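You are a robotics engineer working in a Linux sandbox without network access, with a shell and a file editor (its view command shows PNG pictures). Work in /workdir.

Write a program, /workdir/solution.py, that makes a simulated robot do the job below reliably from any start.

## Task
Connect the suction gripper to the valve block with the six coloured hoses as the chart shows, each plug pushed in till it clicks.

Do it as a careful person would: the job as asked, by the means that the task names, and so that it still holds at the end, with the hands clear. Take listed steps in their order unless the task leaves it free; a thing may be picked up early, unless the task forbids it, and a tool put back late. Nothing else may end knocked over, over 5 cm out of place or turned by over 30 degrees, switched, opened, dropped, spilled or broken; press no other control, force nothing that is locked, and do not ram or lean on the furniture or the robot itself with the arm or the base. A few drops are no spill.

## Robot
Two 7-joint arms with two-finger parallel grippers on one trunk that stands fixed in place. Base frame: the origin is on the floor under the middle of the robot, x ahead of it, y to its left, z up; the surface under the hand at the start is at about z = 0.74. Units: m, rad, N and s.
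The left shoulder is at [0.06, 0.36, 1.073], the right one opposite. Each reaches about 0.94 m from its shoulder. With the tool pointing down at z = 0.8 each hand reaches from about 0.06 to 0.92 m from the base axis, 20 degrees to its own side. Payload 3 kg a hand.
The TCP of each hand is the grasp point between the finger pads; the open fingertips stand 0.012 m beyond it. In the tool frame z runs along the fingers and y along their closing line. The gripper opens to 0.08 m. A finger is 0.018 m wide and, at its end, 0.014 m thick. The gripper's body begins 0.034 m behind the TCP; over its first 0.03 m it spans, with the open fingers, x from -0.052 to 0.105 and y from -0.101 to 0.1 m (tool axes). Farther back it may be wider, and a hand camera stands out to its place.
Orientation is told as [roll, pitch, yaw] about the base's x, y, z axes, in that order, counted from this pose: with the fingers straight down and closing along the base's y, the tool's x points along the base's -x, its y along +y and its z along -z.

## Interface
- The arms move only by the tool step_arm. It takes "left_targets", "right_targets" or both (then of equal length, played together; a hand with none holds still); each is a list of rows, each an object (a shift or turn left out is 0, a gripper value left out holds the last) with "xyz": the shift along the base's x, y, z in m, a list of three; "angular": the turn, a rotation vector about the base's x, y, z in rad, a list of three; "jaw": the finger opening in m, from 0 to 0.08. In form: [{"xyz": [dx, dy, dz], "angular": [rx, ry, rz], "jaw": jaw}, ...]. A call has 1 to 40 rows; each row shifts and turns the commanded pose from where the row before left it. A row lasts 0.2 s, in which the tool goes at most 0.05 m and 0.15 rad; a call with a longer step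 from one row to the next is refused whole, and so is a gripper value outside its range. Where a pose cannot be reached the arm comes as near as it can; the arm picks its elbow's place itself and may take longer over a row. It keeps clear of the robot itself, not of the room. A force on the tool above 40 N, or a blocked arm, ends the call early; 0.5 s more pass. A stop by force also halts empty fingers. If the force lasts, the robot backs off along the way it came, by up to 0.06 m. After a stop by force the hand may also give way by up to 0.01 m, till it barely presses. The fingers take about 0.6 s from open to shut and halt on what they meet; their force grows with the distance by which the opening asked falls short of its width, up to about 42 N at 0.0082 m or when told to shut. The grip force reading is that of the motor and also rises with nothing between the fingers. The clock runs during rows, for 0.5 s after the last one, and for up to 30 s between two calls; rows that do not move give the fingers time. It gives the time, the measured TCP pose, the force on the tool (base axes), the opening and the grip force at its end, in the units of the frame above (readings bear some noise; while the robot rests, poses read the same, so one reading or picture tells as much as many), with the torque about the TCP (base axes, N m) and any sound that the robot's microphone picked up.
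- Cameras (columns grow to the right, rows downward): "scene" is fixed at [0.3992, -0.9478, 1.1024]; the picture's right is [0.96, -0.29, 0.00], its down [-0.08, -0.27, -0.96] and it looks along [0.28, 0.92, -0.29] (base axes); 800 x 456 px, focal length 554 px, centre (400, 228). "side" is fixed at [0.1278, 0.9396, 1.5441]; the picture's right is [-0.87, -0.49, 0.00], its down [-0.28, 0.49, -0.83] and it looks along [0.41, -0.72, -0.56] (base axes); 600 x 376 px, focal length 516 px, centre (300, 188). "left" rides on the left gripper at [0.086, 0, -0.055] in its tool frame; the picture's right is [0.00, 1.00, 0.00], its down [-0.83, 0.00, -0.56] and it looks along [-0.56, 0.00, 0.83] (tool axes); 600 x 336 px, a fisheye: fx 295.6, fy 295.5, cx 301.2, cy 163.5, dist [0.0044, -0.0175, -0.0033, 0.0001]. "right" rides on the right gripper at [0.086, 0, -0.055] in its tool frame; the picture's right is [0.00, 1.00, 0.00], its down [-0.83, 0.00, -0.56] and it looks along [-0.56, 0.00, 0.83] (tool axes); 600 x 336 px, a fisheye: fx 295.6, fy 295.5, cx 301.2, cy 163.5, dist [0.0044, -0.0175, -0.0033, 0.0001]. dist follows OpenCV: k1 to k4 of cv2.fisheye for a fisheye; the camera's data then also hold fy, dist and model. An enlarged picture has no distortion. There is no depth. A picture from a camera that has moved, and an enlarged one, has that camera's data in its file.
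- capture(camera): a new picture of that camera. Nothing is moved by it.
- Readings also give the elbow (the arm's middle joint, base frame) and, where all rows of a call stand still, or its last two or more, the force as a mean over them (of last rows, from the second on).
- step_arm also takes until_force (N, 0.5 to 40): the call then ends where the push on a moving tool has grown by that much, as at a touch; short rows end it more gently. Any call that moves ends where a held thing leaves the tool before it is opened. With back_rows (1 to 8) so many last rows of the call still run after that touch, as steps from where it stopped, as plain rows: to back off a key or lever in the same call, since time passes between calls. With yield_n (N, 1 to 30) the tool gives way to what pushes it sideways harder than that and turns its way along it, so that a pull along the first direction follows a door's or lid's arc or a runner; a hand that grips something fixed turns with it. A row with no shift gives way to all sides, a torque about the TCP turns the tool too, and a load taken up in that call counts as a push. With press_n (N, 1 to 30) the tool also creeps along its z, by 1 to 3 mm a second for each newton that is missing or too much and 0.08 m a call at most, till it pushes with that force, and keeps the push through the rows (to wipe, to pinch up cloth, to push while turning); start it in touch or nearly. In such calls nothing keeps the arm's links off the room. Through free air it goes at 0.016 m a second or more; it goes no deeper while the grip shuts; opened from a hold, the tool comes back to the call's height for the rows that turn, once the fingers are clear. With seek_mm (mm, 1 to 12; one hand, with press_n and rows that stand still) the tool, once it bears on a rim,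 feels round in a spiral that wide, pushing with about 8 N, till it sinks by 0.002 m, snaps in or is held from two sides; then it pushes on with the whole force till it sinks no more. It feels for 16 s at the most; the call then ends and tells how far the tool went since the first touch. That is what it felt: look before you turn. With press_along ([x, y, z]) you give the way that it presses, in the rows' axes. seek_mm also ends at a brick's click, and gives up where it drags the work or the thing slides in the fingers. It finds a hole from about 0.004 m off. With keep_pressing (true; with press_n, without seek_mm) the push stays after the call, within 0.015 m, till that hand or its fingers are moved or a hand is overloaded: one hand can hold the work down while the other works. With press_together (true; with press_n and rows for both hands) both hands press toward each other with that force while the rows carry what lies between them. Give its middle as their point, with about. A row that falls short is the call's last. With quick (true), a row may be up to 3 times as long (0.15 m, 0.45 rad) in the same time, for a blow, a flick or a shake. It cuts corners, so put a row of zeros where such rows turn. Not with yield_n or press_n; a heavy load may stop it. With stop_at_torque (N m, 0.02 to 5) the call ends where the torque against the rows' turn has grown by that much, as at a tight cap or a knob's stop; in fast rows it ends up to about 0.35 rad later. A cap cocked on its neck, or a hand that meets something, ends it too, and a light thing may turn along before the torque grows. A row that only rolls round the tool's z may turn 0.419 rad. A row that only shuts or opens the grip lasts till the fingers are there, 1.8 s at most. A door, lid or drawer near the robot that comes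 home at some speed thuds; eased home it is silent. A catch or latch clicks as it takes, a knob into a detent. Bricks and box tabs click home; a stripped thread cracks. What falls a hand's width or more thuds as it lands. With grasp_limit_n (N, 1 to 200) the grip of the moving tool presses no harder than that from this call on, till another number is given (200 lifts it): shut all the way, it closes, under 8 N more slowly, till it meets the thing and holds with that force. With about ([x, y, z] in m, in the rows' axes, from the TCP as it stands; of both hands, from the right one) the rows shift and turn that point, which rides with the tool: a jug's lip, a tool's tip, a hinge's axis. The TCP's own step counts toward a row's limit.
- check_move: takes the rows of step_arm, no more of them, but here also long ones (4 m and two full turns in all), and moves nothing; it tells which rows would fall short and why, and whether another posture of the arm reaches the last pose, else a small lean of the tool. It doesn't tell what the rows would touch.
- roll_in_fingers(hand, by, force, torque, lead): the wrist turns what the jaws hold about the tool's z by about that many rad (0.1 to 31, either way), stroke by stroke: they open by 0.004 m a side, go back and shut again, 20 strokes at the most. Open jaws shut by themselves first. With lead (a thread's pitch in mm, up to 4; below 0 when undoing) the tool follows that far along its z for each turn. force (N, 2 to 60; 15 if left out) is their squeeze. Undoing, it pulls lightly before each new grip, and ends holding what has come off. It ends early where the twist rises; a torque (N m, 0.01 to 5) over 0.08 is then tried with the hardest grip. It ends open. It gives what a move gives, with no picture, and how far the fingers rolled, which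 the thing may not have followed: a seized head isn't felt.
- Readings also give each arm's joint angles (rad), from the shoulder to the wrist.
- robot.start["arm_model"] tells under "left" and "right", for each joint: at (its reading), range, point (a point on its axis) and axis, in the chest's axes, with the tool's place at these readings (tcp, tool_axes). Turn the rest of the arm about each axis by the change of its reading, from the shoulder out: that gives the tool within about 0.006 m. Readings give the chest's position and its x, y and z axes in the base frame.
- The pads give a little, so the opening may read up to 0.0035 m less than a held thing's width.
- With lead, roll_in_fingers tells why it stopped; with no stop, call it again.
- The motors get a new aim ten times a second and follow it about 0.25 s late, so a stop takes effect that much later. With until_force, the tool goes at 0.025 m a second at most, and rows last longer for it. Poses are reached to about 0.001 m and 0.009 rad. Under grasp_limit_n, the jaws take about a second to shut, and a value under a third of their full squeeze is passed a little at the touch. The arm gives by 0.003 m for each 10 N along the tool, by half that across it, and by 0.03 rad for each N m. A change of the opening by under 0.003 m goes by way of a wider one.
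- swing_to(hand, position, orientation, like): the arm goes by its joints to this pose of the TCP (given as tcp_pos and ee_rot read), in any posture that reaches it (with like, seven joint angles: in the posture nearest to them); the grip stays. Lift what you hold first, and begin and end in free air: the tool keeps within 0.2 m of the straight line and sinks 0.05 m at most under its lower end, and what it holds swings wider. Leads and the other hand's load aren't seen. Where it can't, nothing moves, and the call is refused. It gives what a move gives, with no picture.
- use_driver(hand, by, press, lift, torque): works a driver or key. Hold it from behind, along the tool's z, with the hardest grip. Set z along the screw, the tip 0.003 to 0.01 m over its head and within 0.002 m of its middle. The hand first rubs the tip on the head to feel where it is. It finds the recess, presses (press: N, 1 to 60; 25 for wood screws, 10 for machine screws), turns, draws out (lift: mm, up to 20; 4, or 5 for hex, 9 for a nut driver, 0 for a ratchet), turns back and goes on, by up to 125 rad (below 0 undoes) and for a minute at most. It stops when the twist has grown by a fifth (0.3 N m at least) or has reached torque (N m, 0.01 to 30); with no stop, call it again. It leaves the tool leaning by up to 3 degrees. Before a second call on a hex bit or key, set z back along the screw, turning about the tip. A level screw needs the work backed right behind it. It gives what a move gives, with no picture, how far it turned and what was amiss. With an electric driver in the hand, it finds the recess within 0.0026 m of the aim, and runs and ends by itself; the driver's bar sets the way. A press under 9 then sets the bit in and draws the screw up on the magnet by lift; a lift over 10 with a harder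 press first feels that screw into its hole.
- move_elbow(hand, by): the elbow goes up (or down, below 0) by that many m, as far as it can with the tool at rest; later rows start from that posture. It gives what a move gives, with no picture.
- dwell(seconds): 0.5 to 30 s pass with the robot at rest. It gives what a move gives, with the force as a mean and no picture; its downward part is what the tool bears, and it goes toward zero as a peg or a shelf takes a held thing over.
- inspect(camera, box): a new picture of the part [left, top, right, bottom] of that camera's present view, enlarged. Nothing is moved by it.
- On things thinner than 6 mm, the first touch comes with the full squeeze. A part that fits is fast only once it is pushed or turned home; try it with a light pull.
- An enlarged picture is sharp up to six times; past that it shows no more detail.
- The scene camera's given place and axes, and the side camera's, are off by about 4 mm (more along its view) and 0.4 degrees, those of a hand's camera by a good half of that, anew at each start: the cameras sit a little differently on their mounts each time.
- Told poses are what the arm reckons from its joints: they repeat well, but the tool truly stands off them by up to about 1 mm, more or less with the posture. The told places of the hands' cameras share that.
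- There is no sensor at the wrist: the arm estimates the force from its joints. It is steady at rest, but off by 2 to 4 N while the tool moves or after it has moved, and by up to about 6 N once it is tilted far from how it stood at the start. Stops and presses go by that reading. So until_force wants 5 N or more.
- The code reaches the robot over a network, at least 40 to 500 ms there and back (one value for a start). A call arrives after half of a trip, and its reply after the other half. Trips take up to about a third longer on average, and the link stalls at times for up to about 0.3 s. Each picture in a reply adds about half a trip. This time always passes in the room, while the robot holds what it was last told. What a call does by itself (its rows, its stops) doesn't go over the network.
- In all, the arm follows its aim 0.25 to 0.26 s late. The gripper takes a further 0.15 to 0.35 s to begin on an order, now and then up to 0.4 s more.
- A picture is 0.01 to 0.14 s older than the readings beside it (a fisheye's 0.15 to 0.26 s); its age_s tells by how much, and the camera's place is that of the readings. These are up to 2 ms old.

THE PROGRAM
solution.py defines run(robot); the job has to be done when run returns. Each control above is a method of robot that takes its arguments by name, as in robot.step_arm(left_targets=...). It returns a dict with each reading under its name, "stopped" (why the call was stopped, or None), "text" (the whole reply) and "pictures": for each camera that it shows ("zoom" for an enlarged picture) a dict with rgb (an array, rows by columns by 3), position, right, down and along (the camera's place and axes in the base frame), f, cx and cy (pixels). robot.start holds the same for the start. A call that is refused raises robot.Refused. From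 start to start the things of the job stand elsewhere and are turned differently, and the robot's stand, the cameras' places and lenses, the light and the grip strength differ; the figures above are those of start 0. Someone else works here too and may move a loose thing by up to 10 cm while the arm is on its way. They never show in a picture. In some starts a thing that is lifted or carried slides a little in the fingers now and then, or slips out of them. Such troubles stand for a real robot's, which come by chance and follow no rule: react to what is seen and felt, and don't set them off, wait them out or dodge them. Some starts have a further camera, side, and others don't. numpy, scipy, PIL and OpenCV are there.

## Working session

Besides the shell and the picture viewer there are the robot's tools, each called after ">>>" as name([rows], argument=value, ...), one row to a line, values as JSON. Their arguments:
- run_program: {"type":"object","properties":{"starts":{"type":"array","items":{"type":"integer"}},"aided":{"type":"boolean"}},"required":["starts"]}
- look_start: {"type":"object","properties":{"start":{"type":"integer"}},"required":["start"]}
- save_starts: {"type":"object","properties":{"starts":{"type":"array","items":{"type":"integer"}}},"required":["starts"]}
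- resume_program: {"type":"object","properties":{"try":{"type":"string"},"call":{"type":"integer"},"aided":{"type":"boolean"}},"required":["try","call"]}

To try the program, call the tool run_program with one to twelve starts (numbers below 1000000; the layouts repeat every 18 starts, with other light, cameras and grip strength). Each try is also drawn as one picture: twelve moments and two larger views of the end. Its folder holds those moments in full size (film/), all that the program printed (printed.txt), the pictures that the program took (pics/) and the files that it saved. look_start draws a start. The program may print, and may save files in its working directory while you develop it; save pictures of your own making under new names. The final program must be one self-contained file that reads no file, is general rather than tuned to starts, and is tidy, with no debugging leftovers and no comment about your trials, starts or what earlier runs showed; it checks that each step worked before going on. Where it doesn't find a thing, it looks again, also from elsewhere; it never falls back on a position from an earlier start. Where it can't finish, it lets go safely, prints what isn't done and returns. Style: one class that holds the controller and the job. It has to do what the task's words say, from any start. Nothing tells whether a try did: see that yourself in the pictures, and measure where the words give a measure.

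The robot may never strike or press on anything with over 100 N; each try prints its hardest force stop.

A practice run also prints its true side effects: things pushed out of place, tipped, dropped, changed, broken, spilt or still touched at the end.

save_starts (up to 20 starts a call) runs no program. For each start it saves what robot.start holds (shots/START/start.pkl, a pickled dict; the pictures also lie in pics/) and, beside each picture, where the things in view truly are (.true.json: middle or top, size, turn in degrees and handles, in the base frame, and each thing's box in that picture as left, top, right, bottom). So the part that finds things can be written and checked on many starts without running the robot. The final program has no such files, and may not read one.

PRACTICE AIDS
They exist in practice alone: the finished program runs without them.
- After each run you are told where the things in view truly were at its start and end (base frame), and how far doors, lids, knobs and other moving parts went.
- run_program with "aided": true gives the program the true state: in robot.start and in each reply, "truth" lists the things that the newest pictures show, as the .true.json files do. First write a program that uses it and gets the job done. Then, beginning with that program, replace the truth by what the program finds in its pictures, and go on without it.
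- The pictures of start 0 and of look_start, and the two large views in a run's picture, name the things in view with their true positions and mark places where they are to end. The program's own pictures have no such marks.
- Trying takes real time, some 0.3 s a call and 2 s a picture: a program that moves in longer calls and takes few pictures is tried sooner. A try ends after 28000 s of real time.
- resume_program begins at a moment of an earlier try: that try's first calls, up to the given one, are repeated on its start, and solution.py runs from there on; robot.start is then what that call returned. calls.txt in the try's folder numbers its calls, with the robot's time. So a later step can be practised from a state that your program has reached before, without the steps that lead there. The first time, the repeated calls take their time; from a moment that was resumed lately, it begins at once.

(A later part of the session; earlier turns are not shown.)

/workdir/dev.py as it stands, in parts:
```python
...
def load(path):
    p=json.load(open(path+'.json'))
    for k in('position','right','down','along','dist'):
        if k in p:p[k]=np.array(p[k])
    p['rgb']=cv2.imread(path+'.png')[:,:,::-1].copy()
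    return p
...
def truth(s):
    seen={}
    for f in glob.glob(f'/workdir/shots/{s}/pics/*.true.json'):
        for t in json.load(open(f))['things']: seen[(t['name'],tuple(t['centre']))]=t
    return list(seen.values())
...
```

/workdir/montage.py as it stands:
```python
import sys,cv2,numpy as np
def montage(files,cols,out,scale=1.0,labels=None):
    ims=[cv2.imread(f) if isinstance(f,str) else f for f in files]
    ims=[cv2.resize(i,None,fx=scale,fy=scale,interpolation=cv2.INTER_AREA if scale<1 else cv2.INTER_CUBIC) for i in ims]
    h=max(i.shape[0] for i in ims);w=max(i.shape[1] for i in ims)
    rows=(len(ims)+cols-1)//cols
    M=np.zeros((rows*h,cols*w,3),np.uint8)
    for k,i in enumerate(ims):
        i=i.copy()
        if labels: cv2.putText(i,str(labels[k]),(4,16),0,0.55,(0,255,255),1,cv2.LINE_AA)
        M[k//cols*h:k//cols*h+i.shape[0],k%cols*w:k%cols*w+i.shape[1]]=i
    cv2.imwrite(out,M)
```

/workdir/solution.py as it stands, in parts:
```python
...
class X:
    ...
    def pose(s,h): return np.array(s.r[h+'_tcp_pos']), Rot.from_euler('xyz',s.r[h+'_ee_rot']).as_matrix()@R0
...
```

View /workdir/v/a.png

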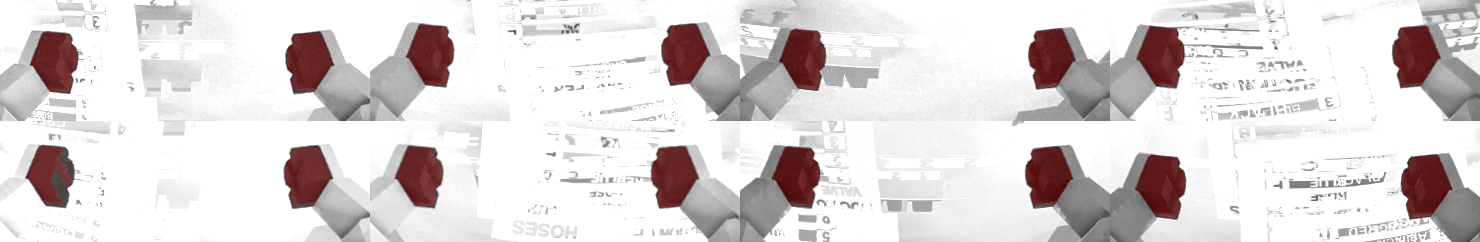

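```bash
cd /workdir; mkdir -p src
cat > src/a_geom.py <<'E'
"""Connects the suction gripper to the valve block with six hoses, as the chart shows.

The hand cameras find the ports, read the chart and map the hoses. Each hose is taken by its
plugs, one in each hand, and each plug is pushed in till it clicks. A plug that the hand cannot
get at is first carried by its hose to a free place on the table.

A pose is [x, y, z, yaw, tilt, roll]. At yaw 0 the hand camera looks along the base's x; tilt
leans the hand back toward its camera, and roll leans it sideways.
"""
import itertools
from types import SimpleNamespace as Record

import cv2
import numpy as np
from scipy import ndimage
from scipy.optimize import linear_sum_assignment, minimize
from scipy.spatial import cKDTree
from scipy.spatial.transform import Rotation

HANDS = ("left", "right")
SIDE = {"left": 1.0, "right": -1.0}
OTHER = {"left": "right", "right": "left"}
HUES = {"red": 1.0, "orange": 22.0, "yellow": 53.0, "green": 133.0, "blue": 220.0}
COLOURS = (*HUES, "black")
LETTERS = "ABCDEF"

# Sizes of the work, in m.
TABLE = 0.74
PLUG_RADIUS = 0.007
PLUG_HALF = 0.0235
HOSE_LENGTH = 0.58
PORT_HEIGHT = 0.035
PORT_PITCH = 0.038
RING_RADIUS = 0.0075
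SEATED = 0.0155  # from a port's ring to the middle of a plug that has clicked home
CHART_SIZE = (0.42, 0.297)
CHART_LEAN = np.radians(30)
BAR_LENGTH, BAR_PITCH, BAR_WIDTH, LOWEST_BAR, LETTER_COLUMN = 0.233, 0.0304, 0.021, 0.065, 0.138

# Sizes of the robot, in m.
FINGERTIP, FINGER_HALF_WIDTH, FINGER_THICKNESS = 0.012, 0.009, 0.014
WRIST_BACK, WRIST_ASIDE, WRIST_REACH = 0.207, 0.088, 0.711
PAD_SPACING = 0.092  # between the middles of the open pads
PAD_MIDDLE = np.array([0.0, 0.0392, 0.0966])  # where a true hand camera sees them, in its axes
TOOL_DOWN = np.diag([-1.0, 1.0, -1.0])

GRIP_BACK = 0.008  # a plug is gripped this far behind its middle
TRAVEL_HEIGHT = TABLE + 0.15
UP = np.array([0.0, 0.0, 1.0])


# ---------------------------------------------------------------------------- geometry

def unit(angle):
    """The direction in the table's plane that has this angle to the base's x."""
    return np.stack([np.cos(angle), np.sin(angle)], -1)


def ahead(angle):
    """The same as unit, with a z."""
    return np.array([np.cos(angle), np.sin(angle), 0.0])


def bearing(vector):
    return np.arctan2(vector[..., 1], vector[..., 0])


def wrap(angle, middle=0.0):
    """The same angle, within half a turn of middle."""
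    return (angle - middle + np.pi) % (2 * np.pi) - np.pi + middle


def make_pose(place, yaw=0.0, tilt=0.0, roll=0.0):
    return np.array([*place, yaw, tilt, roll], float)


def shifted(pose, by):
    return pose + np.array([*by, 0.0, 0.0, 0.0])


def at_height(pose, z):
    return shifted(pose, UP * (z - pose[2]))


def tool_axes(pose):
    angles = np.stack([pose[..., 3], pose[..., 5], -pose[..., 4]], -1)
    return Rotation.from_euler("ZXY", angles).as_matrix() @ TOOL_DOWN


def lattice(*spans, step=0.012):
    """Points that fill a box, given as a (low, high) span for each axis."""
    ticks = [np.linspace(low, high, int(np.ceil(abs(high - low) / step)) + 1) for low, high in spans]
    return np.stack(np.meshgrid(*ticks, indexing="ij"), -1).reshape(-1, len(spans))


def hand_parts(jaw):
    """The two fingers, the body, the camera and the wrist, each as points in the tool frame."""
    finger = np.vstack([lattice((-0.009, 0.009), (0.0, FINGER_THICKNESS), (-0.008, FINGERTIP)),
                        lattice((-0.011, 0.011), (0.004, 0.026), (-0.034, -0.034))]) + [0, jaw / 2, 0]
    body = np.vstack([lattice((-0.022, 0.022), (-0.102, 0.102), (-0.034, -0.034)),
                      lattice((-0.031, 0.031), (-0.103, 0.103), (-0.1, -0.06), step=0.03)])
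    camera = lattice((0.072, 0.105), (-0.02, 0.02), (-0.085, -0.048), step=0.02)
    wrist = lattice((-0.05, 0.05), (-0.05, 0.05), (-0.26, -0.12), step=0.1)
    return [finger, finger * [1, -1, 1], body, camera, wrist]


def carried(pose, points):
    """Where points of the tool frame lie with the tool at this pose."""
    return pose[:3] + points @ tool_axes(pose).T


def make_box(origin, axes, *spans):
    """A solid that covers the given spans along the rows of axes, counted from origin."""
    low, high = np.array(spans, float).T
    return Record(middle=origin + (low + high) / 2 @ axes, axes=axes, half=(high - low) / 2)


def box_corners(box):
    return box.middle + np.array(list(itertools.product((-1, 1), repeat=3))) * box.half @ box.axes


def gap_to(points, boxes):
    """The least distance from the points to any of the boxes; below 0 inside one."""
    return min((np.abs((points - box.middle) @ box.axes.T) - box.half).max(-1).min() for box in boxes)


def level_axes(yaw):
    """Rows: ahead, to the left, up."""
    return np.array([ahead(yaw), ahead(yaw + np.pi / 2), UP])


def port_places(row):
    """The six ports of a row [x, y, z, yaw, pitch], from left to right."""
    return row[:3] + np.outer((2.5 - np.arange(6)) * row[4], ahead(row[3] + np.pi / 2))


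def block_solids(row):
    """The body of a block and the valves or cups on top of it."""
    foot, axes, half = np.array([row[0], row[1], TABLE]), level_axes(row[3]), 2.5 * row[4]
    return [make_box(foot, axes, (0.0, 0.075), (-half - 0.032, half + 0.032), (0.0, 0.071)),
            make_box(foot, axes, (0.022, 0.075), (-half - 0.018, half + 0.018), (0.0, 0.103))]


def chart_points(chart, across, up):
    """Points on the face of a chart that stands at [x, y, yaw]; across runs to its right."""
    x, y, yaw = np.moveaxis(np.asarray(chart), -1, 0)[..., None]
    back = up * np.sin(CHART_LEAN)
    return np.stack(np.broadcast_arrays(x + across * np.sin(yaw) + back * np.cos(yaw),
                                        y - across * np.cos(yaw) + back * np.sin(yaw),
                                        TABLE + up * np.cos(CHART_LEAN)), -1)


def chart_solid(chart):
    foot, right, top = chart_points(chart, np.array([0.0, 1.0, 0.0]), np.array([0.0, 0.0, 1.0]))
    axes = np.array([right - foot, top - foot, np.cross(top - foot, right - foot)])
    return make_box(foot, axes, (-CHART_SIZE[0] / 2, CHART_SIZE[0] / 2), (0.0, CHART_SIZE[1]), (0.0, 0.02))


def polish(score, guess, scale):
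    """The values near guess with the highest score; scale is the size of the first steps."""
    size = len(guess)
    found = minimize(lambda step: -score(guess + step * scale), np.zeros(size), method="Nelder-Mead",
                     options={"initial_simplex": np.vstack([np.zeros(size), np.eye(size)]),
                              "xatol": 0.03, "fatol": 1e-4, "maxfev": 70 * size})
    return guess + found.x * scale, -found.fun


E
cat > src/b_vision.py <<'E'
# ---------------------------------------------------------------------------- pictures

def camera_axes(picture):
    return np.array([picture["right"], picture["down"], picture["along"]])


def lens_scale(picture, angle):
    """The distance from a fisheye picture's centre, in focal lengths, of a ray at this angle."""
    return angle * np.polyval([*picture["dist"][::-1], 1.0], np.minimum(angle, 1.3) ** 2)


def project(picture, points):
    """The pixels (column, row) at which a picture shows these points."""
    local = (points - picture["position"]) @ camera_axes(picture).T
    if picture.get("model") == "fisheye":
        radius = np.hypot(local[..., 0], local[..., 1]) + 1e-9
        scale = lens_scale(picture, np.arctan2(radius, local[..., 2])) / radius
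    else:
        scale = 1 / np.maximum(local[..., 2], 1e-3)
    focal = [picture["f"], picture.get("fy", picture["f"])]
    return (local[..., :2] * scale[..., None] * focal + [picture["cx"], picture["cy"]]).astype(np.float32)


def pixel_ray(picture, pixel):
    """The ray through a pixel of a fisheye picture, in the camera's axes."""
    offset = (np.asarray(pixel) - [picture["cx"], picture["cy"]]) / [picture["f"], picture["fy"]]
    angles = np.linspace(0, 1.2, 400)
    angle = np.interp(np.linalg.norm(offset), lens_scale(picture, angles), angles)
    return np.array([*(np.sin(angle) * offset / np.linalg.norm(offset)), np.cos(angle)])


def sample(image, pixels):
    return ndimage.map_coordinates(image, [pixels[..., 1], pixels[..., 0]], order=1)


def blur(image, sigma):
    return cv2.GaussianBlur(image.astype(np.float32), (0, 0), sigma)


def disc(radius):
    return cv2.getStructuringElement(cv2.MORPH_ELLIPSE, (2 * int(round(radius)) + 1,) * 2)


def ramp(value, zero, one):
    return np.clip((value - zero) / (one - zero), 0, 1).astype(np.float32)


def balanced(picture):
    """The picture with the colour of its bright ground, table or paper, taken as white."""
    rgb = picture["rgb"].astype(np.float32)
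    pixels = rgb[::3, ::3].reshape(-1, 3)
    level = pixels.min(1)
    low, high = np.percentile(level, [65, 95])
    return rgb / np.maximum(np.median(pixels[(level >= low) & (level <= high)], 0), 1.0)


def colour_layers(image, light=1.0):
    """How much each pixel of a balanced image looks like each hose colour, and like brass."""
    hue, saturation, value = cv2.split(cv2.cvtColor(np.maximum(image, 0), cv2.COLOR_RGB2HSV))
    chroma = saturation * value / light
    vivid = ramp(chroma, 0.12, 0.24) * ramp(saturation, 0.22, 0.42)

    def near(middle, width):
        return ramp(np.abs((hue - middle + 180) % 360 - 180), width + 2.5, width - 2.5)

    widths = {"red": 10.5, "orange": 9.5, "yellow": 7.5, "green": 35.0, "blue": 30.0}
    layers = {colour: vivid * near(HUES[colour], widths[colour]) for colour in HUES}
    layers["black"] = ramp(value / light, 0.62, 0.45) * ramp(chroma, 0.2, 0.12)
    layers["brass"] = ramp(chroma, 0.08, 0.2) * ramp(saturation, 0.18, 0.35) * near(42.0, 11.0)
    return layers


def camera_error(pictures):
    """How far a hand camera truly sits from its told place, in its own axes.

    The open finger pads are the only things that stay dark in all of its pictures."""
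    brightest = blur(np.max([balanced(picture).mean(2) for picture in pictures], 0), 1.0)
    picture, rays, areas = pictures[0], [], []
    for sign in (-1, 1):
        pad = PAD_MIDDLE + [sign * PAD_SPACING / 2, 0, 0]
        column, row = project(picture, picture["position"] + pad @ camera_axes(picture)).astype(int)
        left, top = column - 45, row - 50
        window = brightest[top:row + 50, left:column + 45]
        dark = (window < np.percentile(window, 10) + 0.2).astype(np.uint8)
        count, _, stats, middles = cv2.connectedComponentsWithStats(
            cv2.morphologyEx(dark, cv2.MORPH_OPEN, disc(2)))
        if count < 2:
            return np.zeros(3)
        largest = 1 + np.argmax(stats[1:, cv2.CC_STAT_AREA])
        areas.append(stats[largest, cv2.CC_STAT_AREA])
        rays.append(pixel_ray(picture, middles[largest] + [left, top]))
    error = PAD_MIDDLE - (rays[0] + rays[1]) / 2 * PAD_SPACING / (rays[1][0] - rays[0][0])
    return error if max(areas) < 1.2 * min(areas) and np.abs(error).max() < 0.01 else np.zeros(3)


# ---------------------------------------------------------------------------- ports and chart

def ring_points(places, yaw, radius):
    turn = np.linspace(0, 2 * np.pi, 14, endpoint=False)[:, None]
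    return places[..., None, :] + radius * (np.cos(turn) * ahead(yaw + np.pi / 2) + np.sin(turn) * UP)


def ring_scores(picture, brass, places, yaw):
    """How well the picture shows a port's brass ring at each of these places."""
    inner, ring, outer = (sample(brass, project(picture, ring_points(places, yaw, radius))).mean(-1)
                          for radius in (0.002, RING_RADIUS, 0.0135))
    return ring - 0.5 * inner - outer


def brass_of(picture):
    return blur(colour_layers(balanced(picture))["brass"], 0.7)


def spot_ports(picture, x_span, y_span):
    """The likeliest row of ports [x, y, z, yaw, pitch] in an area, and its score."""
    step, z = 0.002, TABLE + PORT_HEIGHT
    xs, ys = np.arange(*x_span, step), np.arange(y_span[0] - 0.11, y_span[1] + 0.11, step)
    grid = np.stack(np.broadcast_arrays(xs[:, None], ys, z), -1)
    rings = np.maximum(ring_scores(picture, brass_of(picture), grid, 0.0), 0) ** 0.7
    best = (-1.0, None)
    for yaw, pitch in itertools.product(np.arange(-0.3, 0.31, 0.03), PORT_PITCH * np.arange(0.92, 1.1, 0.02)):
        offsets = np.round(port_places(np.array([0, 0, 0, yaw, pitch]))[:, :2] / step).astype(int)
        total = np.mean([np.roll(rings, -offset, (0, 1)) for offset in offsets], 0)
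        i, j = np.unravel_index(total.argmax(), total.shape)
        if total[i, j] > best[0]:
            best = (total[i, j], np.array([xs[i], ys[j], z, yaw, pitch]))
    return best[1], best[0]


def fit_ports(pictures, row):
    """The row of ports that best fits close pictures, and the score of its faintest ring."""
    layers = [brass_of(picture) for picture in pictures]

    def scores(row):
        return np.array([ring_scores(picture, brass, port_places(row), row[3])
                         for picture, brass in zip(pictures, layers)])

    for scale in (1.0, 0.4):
        row, _ = polish(lambda row: scores(row).mean(), row, scale * np.array([0.002, 0.002, 0.002, 0.02, 0.0005]))
    return row, scores(row).max(0).min()


def block_shade(picture, row):
    """The brightness of a block's face between its ports."""
    ports = port_places(row)
    return float(np.median(sample(balanced(picture).mean(2), project(picture, (ports[1:] + ports[:-1]) / 2))))


BAR_HEIGHTS = LOWEST_BAR + BAR_PITCH * np.arange(5, -1, -1)


def find_chart(picture, x_span, y_span):
    """The chart's place [x, y, yaw], the colours of its bars from the top down, and how sure they are."""
    layers = colour_layers(balanced(picture))
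    layers = [blur(layers[colour], 1.0) for colour in COLOURS]
    painted = np.max(layers, 0)
    along = np.array([-0.108, -0.085, -0.06, 0.06, 0.085, 0.108])
    rim = BAR_WIDTH / 2 - 0.003
    bars = [a.ravel() for a in np.broadcast_arrays(along, BAR_HEIGHTS[:, None] + rim * np.array([1, -1] * 3))]
    gaps = [a.ravel() for a in np.broadcast_arrays(along[::5], np.r_[BAR_HEIGHTS + BAR_PITCH / 2, 0.045][:, None])]
    ends = [a.ravel() for a in np.broadcast_arrays((BAR_LENGTH / 2 + 0.007) * np.array([-1, 1]), BAR_HEIGHTS[:, None])]

    def matches(chart):
        pixels = project(picture, chart_points(chart, *bars))
        return np.stack([sample(layer, pixels).reshape(*pixels.shape[:-2], 6, 6).mean(-1) for layer in layers], -1)

    def score(chart):
        match = matches(chart)
        blank = sum(sample(painted, project(picture, chart_points(chart, *part))).mean(-1) for part in (gaps, ends))
        return match.max(-1).mean(-1) + match.max(-2).mean(-1) - 0.6 * blank

    guesses = lattice(x_span, np.array(y_span) / 3, (-0.05, 0.05), step=0.007) * [1, 3, 14]
    starts = guesses[np.argsort(-score(guesses))[:4]]
    chart, _ = max((polish(score, start, np.array([0.004, 0.01, 0.04])) for start in starts), key=lambda fit: fit[1])
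    match = matches(chart)
    rows, columns = linear_sum_assignment(-match)
    return chart, [COLOURS[k] for k in columns], np.sort(match[rows, columns])[1]


def letter_shapes():
    """The capitals A to F, 36 px high."""
    def arc(x, y, rx, ry, first, last):
        return [(x + rx * np.cos(a), y + ry * np.sin(a)) for a in np.radians(np.linspace(first, last, 12))]

    strokes = {
        "A": [[(-13, 15), (0, -15), (13, 15)], [(-9, 6), (9, 6)]],
        "B": [[(-11, 15), (-11, -15), *arc(2, -8, 8, 7, -90, 90), (-11, -1), *arc(3, 7, 9, 8, -90, 90), (-11, 15)]],
        "C": [arc(1, 0, 13, 15, 35, 325)],
        "D": [[(-11, 15), (-11, -15), *arc(-1, 0, 13, 15, -90, 90), (-11, 15)]],
        "E": [[(11, -15), (-10, -15), (-10, 15), (11, 15)], [(-10, 0), (9, 0)]],
        "F": [[(11, -15), (-9, -15), (-9, 15)], [(-9, 1), (10, 1)]]}
    shapes = []
    for letter in LETTERS:
        ink = np.zeros((46, 46), np.uint8)
        cv2.polylines(ink, [np.int32(np.round(line)) + 23 for line in strokes[letter]], False, 1, 5)
        shapes.append(blur(ink, 2.0))
    return shapes


def read_letters(picture, chart):
    """The number of the letter beside each bar, and by how much this reading beats the next best."""
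    grey = balanced(picture).mean(2)
    across, up = np.meshgrid(np.arange(-36, 37) * 0.0005, np.arange(32, -33, -1) * 0.0005)
    match = np.zeros((6, 6))
    for k, height in enumerate(BAR_HEIGHTS):
        points = chart_points(chart, LETTER_COLUMN + across.ravel(), height + up.ravel())
        cell = blur(-sample(grey, project(picture, points)).reshape(across.shape), 1.0)
        match[k] = [cv2.matchTemplate(cell, shape, cv2.TM_CCOEFF_NORMED).max() for shape in letter_shapes()]
    orders = np.array(list(itertools.permutations(range(6))))
    totals = match[np.arange(6), orders].sum(1)
    best, second = np.argsort(-totals)[:2]
    legible = np.sort(match[np.arange(6), orders[best]])[1] > 0.55
    return list(orders[best]), (totals[best] - totals[second]) * legible


# ---------------------------------------------------------------------------- hoses

def hidden_pixels(picture, outlines):
    """The pixels that lie outside the lens or behind one of the convex things outlined by points."""
    hidden = np.ones(picture["rgb"].shape[:2], np.uint8)
    cv2.circle(hidden, (int(picture["cx"]), int(picture["cy"])), int(picture["f"]), 0, -1)
    for points in outlines:
        points = (points[:, None] + np.linspace(0, 1, 5)[:, None, None, None] * (points - points[:, None])
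                  ).reshape(-1, 3) if len(points) <= 8 else points
        offsets = points - picture["position"]
        points = points[offsets @ picture["along"] > 0.3 * np.linalg.norm(offsets, axis=1)]
        if len(points) > 2:
            cv2.fillConvexPoly(hidden, cv2.convexHull(np.int32(project(picture, points))), 1)
    hidden[[0, -1]] = hidden[:, [0, -1]] = 1
    return hidden


def top_view(pictures, x_span, y_span, step, outlines, height=TABLE + PLUG_RADIUS):
    """A map of a level plane, each part taken from the nearest camera that sees it."""
    xs, ys = np.arange(*x_span, step), np.arange(*y_span, step)
    grid = np.stack(np.broadcast_arrays(xs[:, None], ys, height), -1)
    image, nearest = np.ones(grid.shape, np.float32), np.full(grid.shape[:2], np.inf)
    for picture in pictures:
        pixels = project(picture, grid)
        hidden = cv2.remap(hidden_pixels(picture, outlines + picture["hands"]), pixels, None, cv2.INTER_NEAREST,
                           borderValue=1)
        distance = np.where(hidden, np.inf, np.linalg.norm(grid - picture["position"], axis=-1))
        closer = distance < nearest
        image[closer] = cv2.remap(balanced(picture), pixels, None, cv2.INTER_CUBIC)[closer]
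        nearest = np.minimum(nearest, distance)
    seen = np.isfinite(nearest)
    square = np.ones((int(0.033 / step) | 1,) * 2, np.uint8)
    ground = cv2.morphologyEx(blur(image.min(2), 0.002 / step) * seen, cv2.MORPH_CLOSE, square)
    layers = colour_layers(image, np.maximum(blur(ground, 0.004 / step), 0.5))
    count, labels, stats, _ = cv2.connectedComponentsWithStats(
        cv2.morphologyEx((ground > 0.5).astype(np.uint8), cv2.MORPH_OPEN, square))
    table = labels == 1 + np.argmax(stats[1:, cv2.CC_STAT_AREA]) if count > 1 else seen
    table = ndimage.binary_fill_holes(table)
    bright = ramp(image.max(2), 0.5, 0.7)
    for name, layer in layers.items():
        layer *= np.where(table, 1.0, 0.0 if name == "black" else bright)
    return Record(origin=np.array([xs[0], ys[0]]), step=step, image=image, seen=seen, table=table, layers=layers,
                  things=np.max(list(layers.values()), 0))


def look_up(view, layer, places):
    """The values of one of a map's layers at these places."""
    return sample(layer, ((places - view.origin) / view.step)[..., ::-1])


def local_points(middles, headings, offsets):
    """Points at offsets (ahead, to the left) from each middle."""
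    headings = np.asarray(headings)[..., None]
    return (np.asarray(middles)[..., None, :] + offsets[:, :1] * unit(headings)
            + offsets[:, 1:] * unit(headings + np.pi / 2))


def both_sides(offsets):
    return np.vstack([offsets, offsets * [1, -1]])


# The looks of a plug: (offsets from its middle, weight of its colour there, weight of brass there).
PLUG_PATTERN = (
    (both_sides(lattice((-0.017, 0.002), (0.003, 0.0055), step=0.004)), 1.0, 0.0),
    (both_sides(lattice((-0.022, 0.006), (0.0095, 0.012), step=0.005)), -0.5, 0.0),
    (both_sides(lattice((-0.032, -0.027), (0.006, 0.006), step=0.003)), -0.15, 0.0),
    (both_sides(lattice((0.009, 0.012), (0.001, 0.005), step=0.004)), -0.2, 0.2),
    (lattice((0.015, 0.023), (-0.001, 0.001), step=0.003), -0.2, 0.25),
    (lattice((0.033, 0.045), (-0.004, 0.004), step=0.004), -0.3, -0.1),
    (lattice((-0.042, -0.022), (0.0, 0.0), step=0.004), 0.25, 0.0))


def find_plugs(view, colour):
    """The plugs of one colour in a map, the clearest first."""
    own, brass = (blur(view.layers[name], 0.001 / view.step) for name in (colour, "brass"))
    offsets = np.vstack([part for part, _, _ in PLUG_PATTERN])
    weights = np.vstack([np.tile([a, b], (len(part), 1)) / len(part) for part, a, b in PLUG_PATTERN])

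    def score(plug):
        places = local_points(plug[..., :2], plug[..., 2], offsets)
        return look_up(view, own, places) @ weights[:, 0] + look_up(view, brass, places) @ weights[:, 1]

    bulk = blur(own, 0.004 / view.step)
    peaks = np.argwhere((bulk > 0.5) & (bulk == cv2.dilate(bulk, np.ones((int(0.016 / view.step) | 1,) * 2))))
    trials = np.array([(*(shift * unit(heading)), heading) for heading in np.radians(np.arange(-180, 180, 10))
                       for shift in (0.0, 0.004, 0.008, 0.012, 0.016)])
    plugs = []
    for peak in sorted(peaks, key=lambda peak: -bulk[tuple(peak)])[:14]:
        guesses = trials + [*(view.origin + peak * view.step), 0]
        scores = score(guesses)
        if scores.max() > 0.55:
            plug, clarity = polish(score, guesses[scores.argmax()], np.array([0.002, 0.002, 0.08]))
            plugs.append(Record(middle=plug[:2], heading=wrap(plug[2]), clarity=clarity))
    kept = []
    for plug in sorted(plugs, key=lambda plug: -plug.clarity):
        if plug.clarity > 0.8 and all(np.linalg.norm(plug.middle - k.middle) > 0.035 for k in kept):
            kept.append(plug)
    return kept


TRACE_STEP = 0.006


def trace_hose(view, colour, start, heading):
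    """Follows a hose from one of its ends, also under other hoses; gives points TRACE_STEP apart."""
    own = blur(view.layers[colour], 0.0018 / view.step)
    unknown = np.maximum(blur(view.things, 0.002 / view.step), ~view.seen)
    gain = 1.5 * own + 0.55 * np.minimum(1.5 * unknown, 1) * (1 - own)
    turns = np.radians([-22, -13, -6, 0, 6, 13, 22])
    paths, headings, totals = np.array([[start]]), np.array([heading]), np.zeros(1)
    for _ in range(int(HOSE_LENGTH / TRACE_STEP)):
        parents = np.repeat(np.arange(len(paths)), len(turns))
        headings = (headings[:, None] + turns).ravel()
        places = paths[parents, -1] + TRACE_STEP * unit(headings)
        gains = look_up(view, gain, places)
        if paths.shape[1] > 8:
            gains[np.abs(paths[parents, :-6] - places[:, None]).max(2).min(1) < 0.008] = -0.3
        totals = totals[parents] + gains - 2.5 * np.tile(turns, len(paths)) ** 2
        order = np.argsort(-totals)
        cells = np.round(np.column_stack([places / 0.003, headings / 0.2]))[order] @ [1, 1e3, 1e6]
        keep = order[np.sort(np.unique(cells, return_index=True)[1])[:120]]
        paths = np.concatenate([paths[parents[keep]], places[keep, None]], 1)
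        headings, totals = headings[keep], totals[keep]
    return paths[0]


def hose_end(view, colour, plug):
    """A plug with the course of its hose."""
    back = plug.middle - PLUG_HALF * unit(plug.heading)
    return Record(colour=colour, middle=plug.middle, heading=plug.heading, clarity=plug.clarity,
                  course=trace_hose(view, colour, back, plug.heading + np.pi))


def far_end(colour, course):
    """Where a hose with this course has its other plug, when that plug cannot be made out."""
    heading = bearing(course[-1] - course[-5])
    return Record(colour=colour, middle=course[-1] + PLUG_HALF * unit(heading), heading=heading, clarity=0.0,
                  course=course[::-1])


def lying_on(view, end):
    """The colours of the hoses that lie on top of this one."""
    hidden = look_up(view, view.layers[end.colour], end.course) < 0.35
    return {colour for colour in COLOURS if colour != end.colour
            and (look_up(view, view.layers[colour], end.course)[hidden] > 0.7).any()}


E
cat > tvis.py <<'E'
import sys,time,pickle
exec(open('src/a_geom.py').read()+open('src/b_vision.py').read())
import dev
from montage import montage
BGR=dict(red=(0,0,255),orange=(0,140,255),yellow=(0,255,255),green=(0,255,0),blue=(255,80,0),black=(255,0,255))
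def draw(view,ends=()):
    im=(np.clip(view.image*200,0,255)).astype(np.uint8)[:,:,::-1].copy(); im[~view.table]//=2; im[~view.seen]=(90,60,60)
    px=lambda p:np.int32(((p-view.origin)/view.step)[...,::-1]*16)
    for e in ends:
        if getattr(e,'course',None) is not None: cv2.polylines(im,[px(e.course)],False,(255,255,255) if e.clarity else (0,0,0),1,cv2.LINE_AA,4)
        cv2.polylines(im,[px(local_points(e.middle,e.heading,np.array([[-.024,.011],[.01,.011],[.03,0],[.01,-.011],[-.024,-.011]])))],True,BGR[e.colour],1,cv2.LINE_AA,4)
    return im[::-1,::-1].copy()
if __name__=='__main__':
    ims=[]
    for s in range(36):
        st=pickle.load(open(f'shots/{s}/start.pkl','rb')); P=[];rows=[];t=time.time()
        for h in HANDS:
            p=st['pictures'][h]; p['hands']=[carried(make_pose(st[h+'_tcp_pos']),q) for q in hand_parts(0.08)[:2]]; P.append(p)
            row,sc=spot_ports(p,(0.68,0.95),sorted((0,SIDE[h]*0.45))); rows.append(row)
        t1=time.time()
        view=top_view(P,(0.40,1.0),(-0.75,0.7),0.0015,[box_corners(b) for r in rows for b in block_solids(r)])
        ends=[];msg=''
        T=[t for t in dev.truth(s) if 'plug' in t['name']]
        for c in COLOURS:
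            pl=find_plugs(view,c)
            if len(pl)!=2: msg+=f' {c}:{[round(p.clarity,2) for p in pl]}'
            for p in pl[:2]:
                ends.append(hose_end(view,c,p))
                if c!='orange':
                    d=min(np.linalg.norm(p.middle-t['centre'][:2]) for t in T if c in t['name'])
                    if d>0.009: msg+=f' {c} off {d:.3f}'
        print(s,rows[0].round(3)[[0,1,3,4]],rows[1].round(3)[[0,1,3,4]],'minclar %.2f'%min(e.clarity for e in ends),'%.1f %.1fs'%(t1-t,time.time()-t1),msg)
        ims.append(draw(view,ends))
    pickle.dump(ims,open('v/ims.pkl','wb'))
E
python3 tvis.py
```

```text
0 [ 0.776  0.154 -0.     0.039] [ 0.774 -0.252 -0.     0.039] minclar 1.38 1.0 3.2s  orange:[np.float64(1.64), np.float64(1.62), np.float64(0.92)] black:[np.float64(1.5), np.float64(1.46), np.float64(0.91)]
1 [ 0.776  0.056 -0.     0.038] [ 0.772 -0.36  -0.     0.039] minclar 0.87 0.9 3.0s  orange:[np.float64(0.87)] yellow:[np.float64(1.21), np.float64(1.15), np.float64(0.93)] blue:[np.float64(1.5), np.float64(1.43), np.float64(0.94)] black:[np.float64(1.54), np.float64(1.2), np.float64(0.9)]
2 [ 0.774  0.152 -0.     0.039] [ 0.774 -0.258 -0.     0.039] minclar 1.04 0.9 2.6s  red:[np.float64(1.56)] orange:[np.float64(1.61), np.float64(1.04), np.float64(0.95), np.float64(0.95)] green:[np.float64(1.61)] blue:[np.float64(1.41)]
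3 [ 0.774  0.156 -0.     0.038] [ 0.774 -0.254 -0.     0.039] minclar 1.09 0.8 2.7s  red:[np.float64(1.55)] orange:[np.float64(1.61), np.float64(1.59), np.float64(0.93)] green:[np.float64(1.53)]
4 [ 0.772  0.154 -0.     0.039] [ 0.772 -0.254 -0.     0.039] minclar 1.21 0.9 3.3s  yellow:[np.float64(1.54), np.float64(1.21), np.float64(1.01), np.float64(0.89), np.float64(0.87), np.float64(0.84), np.float64(0.81)] blue:[np.float64(1.5), np.float64(1.41), np.float64(0.87)] black:[np.float64(1.64), np.float64(1.54), np.float64(0.97)]
5 [ 0.774  0.156 -0.     0.037] [ 0.776 -0.256 -0.     0.039] minclar 1.46 0.6 2.4s  orange:[np.float64(1.65), np.float64(1.46), np.float64(1.05), np.float64(1.03), np.float64(0.89)] yellow:[np.float64(1.55), np.float64(1.51), np.float64(0.8)] black:[np.float64(1.64), np.float64(1.57), np.float64(0.99), np.float64(0.87), np.float64(0.81)]
6 [ 0.77   0.152 -0.     0.037] [ 0.774 -0.254 -0.     0.039] minclar 0.88 0.6 2.3s  red:[np.float64(1.61), np.float64(1.17), np.float64(0.96)] orange:[np.float64(0.88)] yellow:[np.float64(1.6), np.float64(1.43), np.float64(0.89), np.float64(0.88)] black:[np.float64(1.47), np.float64(1.1), np.float64(0.93), np.float64(0.87), np.float64(0.81)] black off 0.291
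7 [ 0.822  0.202 -0.     0.039] [ 0.82  -0.204 -0.     0.039] minclar 1.22 0.6 2.4s  yellow:[np.float64(1.51), np.float64(1.22), np.float64(0.88)] black:[np.float64(1.59), np.float64(1.48), np.float64(0.81)]
8 [ 0.772  0.152 -0.     0.039] [ 0.774 -0.258 -0.     0.039] minclar 1.38 0.6 2.6s  blue:[np.float64(1.59), np.float64(1.58), np.float64(0.89)] black:[np.float64(1.53), np.float64(1.4), np.float64(1.37), np.float64(1.17), np.float64(0.86), np.float64(0.85), np.float64(0.81)]
9 [ 0.772  0.154 -0.     0.037] [ 0.774 -0.258 -0.     0.039] minclar 0.85 0.6 3.1s  black:[np.float64(0.88), np.float64(0.85), np.float64(0.84), np.float64(0.83)] black off 0.417 black off 0.374
10 [ 0.776  0.152 -0.     0.039] [ 0.772 -0.254 -0.     0.037] minclar 1.49 0.8 3.2s  red:[np.float64(1.61), np.float64(1.61), np.float64(0.99)]
11 [ 0.776  0.15  -0.     0.039] [ 0.772 -0.254 -0.     0.037] minclar 1.17 0.8 3.1s  yellow:[np.float64(1.58), np.float64(1.56), np.float64(0.89), np.float64(0.84)] black:[np.float64(1.57), np.float64(1.55), np.float64(1.03), np.float64(0.83)]
12 [ 0.77   0.156 -0.     0.037] [ 0.768 -0.258 -0.     0.037] minclar 1.14 0.8 2.8s  yellow:[np.float64(1.54), np.float64(1.4), np.float64(0.81)] black off 0.009
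13 [ 0.774  0.152 -0.     0.039] [ 0.774 -0.258 -0.     0.039] minclar 1.37 0.6 2.3s  yellow:[np.float64(1.45), np.float64(1.37), np.float64(0.83), np.float64(0.81)] blue:[np.float64(1.64), np.float64(1.56), np.float64(0.95)]
14 [ 0.776  0.152 -0.     0.039] [ 0.774 -0.258 -0.     0.039] minclar 0.95 0.6 2.2s  orange:[np.float64(0.95)]
15 [ 0.772  0.156 -0.03   0.037] [ 0.772 -0.256 -0.     0.039] minclar 1.52 0.6 2.3s  blue:[np.float64(1.56), np.float64(1.55), np.float64(0.82)] black:[np.float64(1.58), np.float64(1.54), np.float64(1.02)]
16 [ 0.772  0.156 -0.     0.039] [ 0.768 -0.258 -0.     0.039] minclar 0.92 0.6 2.1s  orange:[np.float64(0.96)] yellow:[np.float64(1.55), np.float64(1.45), np.float64(0.81)] blue off 0.011
17 [ 0.768  0.15  -0.     0.037] [ 0.77  -0.258 -0.     0.037] minclar 1.40 0.6 2.4s  orange:[np.float64(1.62), np.float64(1.57), np.float64(1.02)] yellow:[np.float64(1.55), np.float64(1.4), np.float64(0.95), np.float64(0.88)] yellow off 0.009 blue:[np.float64(1.64), np.float64(1.43), np.float64(0.92)] black:[np.float64(1.61), np.float64(1.61), np.float64(1.05), np.float64(0.98), np.float64(0.97), np.float64(0.93), np.float64(0.91)] black off 0.010
18 [ 0.774  0.148 -0.     0.039] [ 0.776 -0.258 -0.     0.039] minclar 1.16 0.6 2.3s  black:[np.float64(1.53), np.float64(1.27), np.float64(1.05), np.float64(0.99)] black off 0.010
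19 [ 0.772  0.056 -0.     0.038] [ 0.772 -0.358 -0.     0.037] minclar 0.87 0.6 2.2s  orange:[np.float64(0.87)] yellow:[np.float64(1.54), np.float64(1.52), np.float64(0.8)] blue:[np.float64(1.59), np.float64(1.55), np.float64(1.0)] black:[np.float64(1.62), np.float64(1.13), np.float64(0.95), np.float64(0.94), np.float64(0.87)]
20 [ 0.768  0.158 -0.     0.037] [ 0.774 -0.256 -0.     0.037] minclar 0.88 0.6 2.4s  red off 0.013 orange:[np.float64(1.59), np.float64(0.88), np.float64(0.85)] green:[np.float64(1.55), np.float64(1.4), np.float64(0.94)] black:[np.float64(1.59), np.float64(1.38), np.float64(1.05), np.float64(1.0)]
21 [ 0.772  0.152 -0.     0.039] [ 0.77  -0.256 -0.     0.039] minclar 1.02 0.6 2.0s  red:[np.float64(1.54)] orange:[np.float64(1.64), np.float64(1.52), np.float64(1.05)] green:[np.float64(1.53)]
22 [ 0.768  0.156 -0.     0.037] [ 0.776 -0.254 -0.     0.039] minclar 1.07 0.6 2.3s  orange:[np.float64(1.62), np.float64(1.16), np.float64(0.83)] yellow:[np.float64(1.54), np.float64(1.31), np.float64(1.02), np.float64(0.83), np.float64(0.82)]
23 [ 0.772  0.156 -0.     0.037] [ 0.768 -0.256 -0.     0.037] minclar 1.39 0.6 2.4s  orange:[np.float64(1.6), np.float64(1.59), np.float64(1.03), np.float64(0.87)] yellow:[np.float64(1.6), np.float64(1.39), np.float64(0.83)] black:[np.float64(1.6), np.float64(1.6), np.float64(0.96), np.float64(0.83)]
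24 [ 0.772  0.152 -0.     0.037] [ 0.774 -0.258 -0.     0.039] minclar 1.42 0.6 2.3s  red:[np.float64(1.6), np.float64(1.56), np.float64(0.95)] orange:[np.float64(1.6), np.float64(1.59), np.float64(1.12), np.float64(0.8)] black:[np.float64(1.48), np.float64(1.43), np.float64(0.95)]
25 [ 0.822  0.204 -0.     0.037] [ 0.824 -0.206 -0.     0.039] minclar 1.08 0.6 2.3s  orange:[np.float64(1.64), np.float64(1.45), np.float64(0.82)] yellow:[np.float64(1.39), np.float64(1.08), np.float64(0.97), np.float64(0.94)] black:[np.float64(1.54), np.float64(1.31), np.float64(0.83)]
26 [ 0.772  0.154 -0.     0.037] [ 0.77  -0.26  -0.     0.039] minclar 1.38 0.6 2.3s  orange:[np.float64(1.64), np.float64(1.54), np.float64(0.83), np.float64(0.81)]
27 [ 0.78   0.152 -0.     0.039] [ 0.778 -0.252 -0.     0.039] minclar 0.87 0.6 2.0s  black:[np.float64(0.87)] black off 0.431
28 [ 0.772  0.152 -0.     0.037] [ 0.774 -0.256 -0.     0.039] minclar 1.38 0.6 2.3s  black:[np.float64(1.63), np.float64(1.59), np.float64(1.14), np.float64(1.12), np.float64(1.11), np.float64(1.02)]
29 [ 0.768  0.152 -0.     0.038] [ 0.776 -0.254 -0.     0.039] minclar 1.48 0.6 2.2s  yellow:[np.float64(1.56), np.float64(1.5), np.float64(0.84)] black:[np.float64(1.63), np.float64(1.61), np.float64(1.04), np.float64(1.04), np.float64(0.97), np.float64(0.84)] black off 0.009
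30 [0.77  0.158 0.03  0.037] [ 0.774 -0.254 -0.     0.039] minclar 1.22 0.5 2.2s  black:[np.float64(1.47), np.float64(1.37), np.float64(0.81)]
31 [ 0.768  0.194 -0.     0.037] [ 0.774 -0.25  -0.     0.037] minclar 0.97 0.5 2.2s  red:[np.float64(1.63), np.float64(1.1), np.float64(0.8)] red off 0.011 orange:[np.float64(0.97)] green off 0.009 black:[np.float64(1.57), np.float64(1.37), np.float64(1.01), np.float64(0.91)] black off 0.009
32 [ 0.774  0.15  -0.     0.039] [ 0.772 -0.258 -0.     0.037] minclar 1.18 0.6 2.3s  orange:[np.float64(1.61), np.float64(1.6), np.float64(0.94), np.float64(0.89)] black:[np.float64(1.49), np.float64(1.18), np.float64(1.13), np.float64(1.12), np.float64(0.95), np.float64(0.81)]
33 [ 0.776  0.152 -0.     0.038] [ 0.776 -0.256 -0.     0.037] minclar 1.48 0.6 2.3s  blue:[np.float64(1.6), np.float64(1.55), np.float64(0.84)] black:[np.float64(1.6), np.float64(1.58), np.float64(1.01)]
34 [ 0.768  0.152 -0.     0.037] [ 0.776 -0.262 -0.     0.039] minclar 0.82 0.6 2.2s  orange:[np.float64(0.89)] yellow:[np.float64(1.55), np.float64(1.52), np.float64(0.97)] blue off 0.009 black:[np.float64(1.54), np.float64(1.47), np.float64(1.03), np.float64(0.98)] black off 0.010
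35 [ 0.776  0.152 -0.     0.039] [ 0.776 -0.258 -0.     0.039] minclar 1.12 0.6 2.4s  yellow:[np.float64(1.51), np.float64(1.4), np.float64(0.81)] blue:[np.float64(1.61), np.float64(1.54), np.float64(0.94)] black:[np.float64(1.61), np.float64(1.52), np.float64(1.14), np.float64(1.04), np.float64(0.87), np.float64(0.83)]
```

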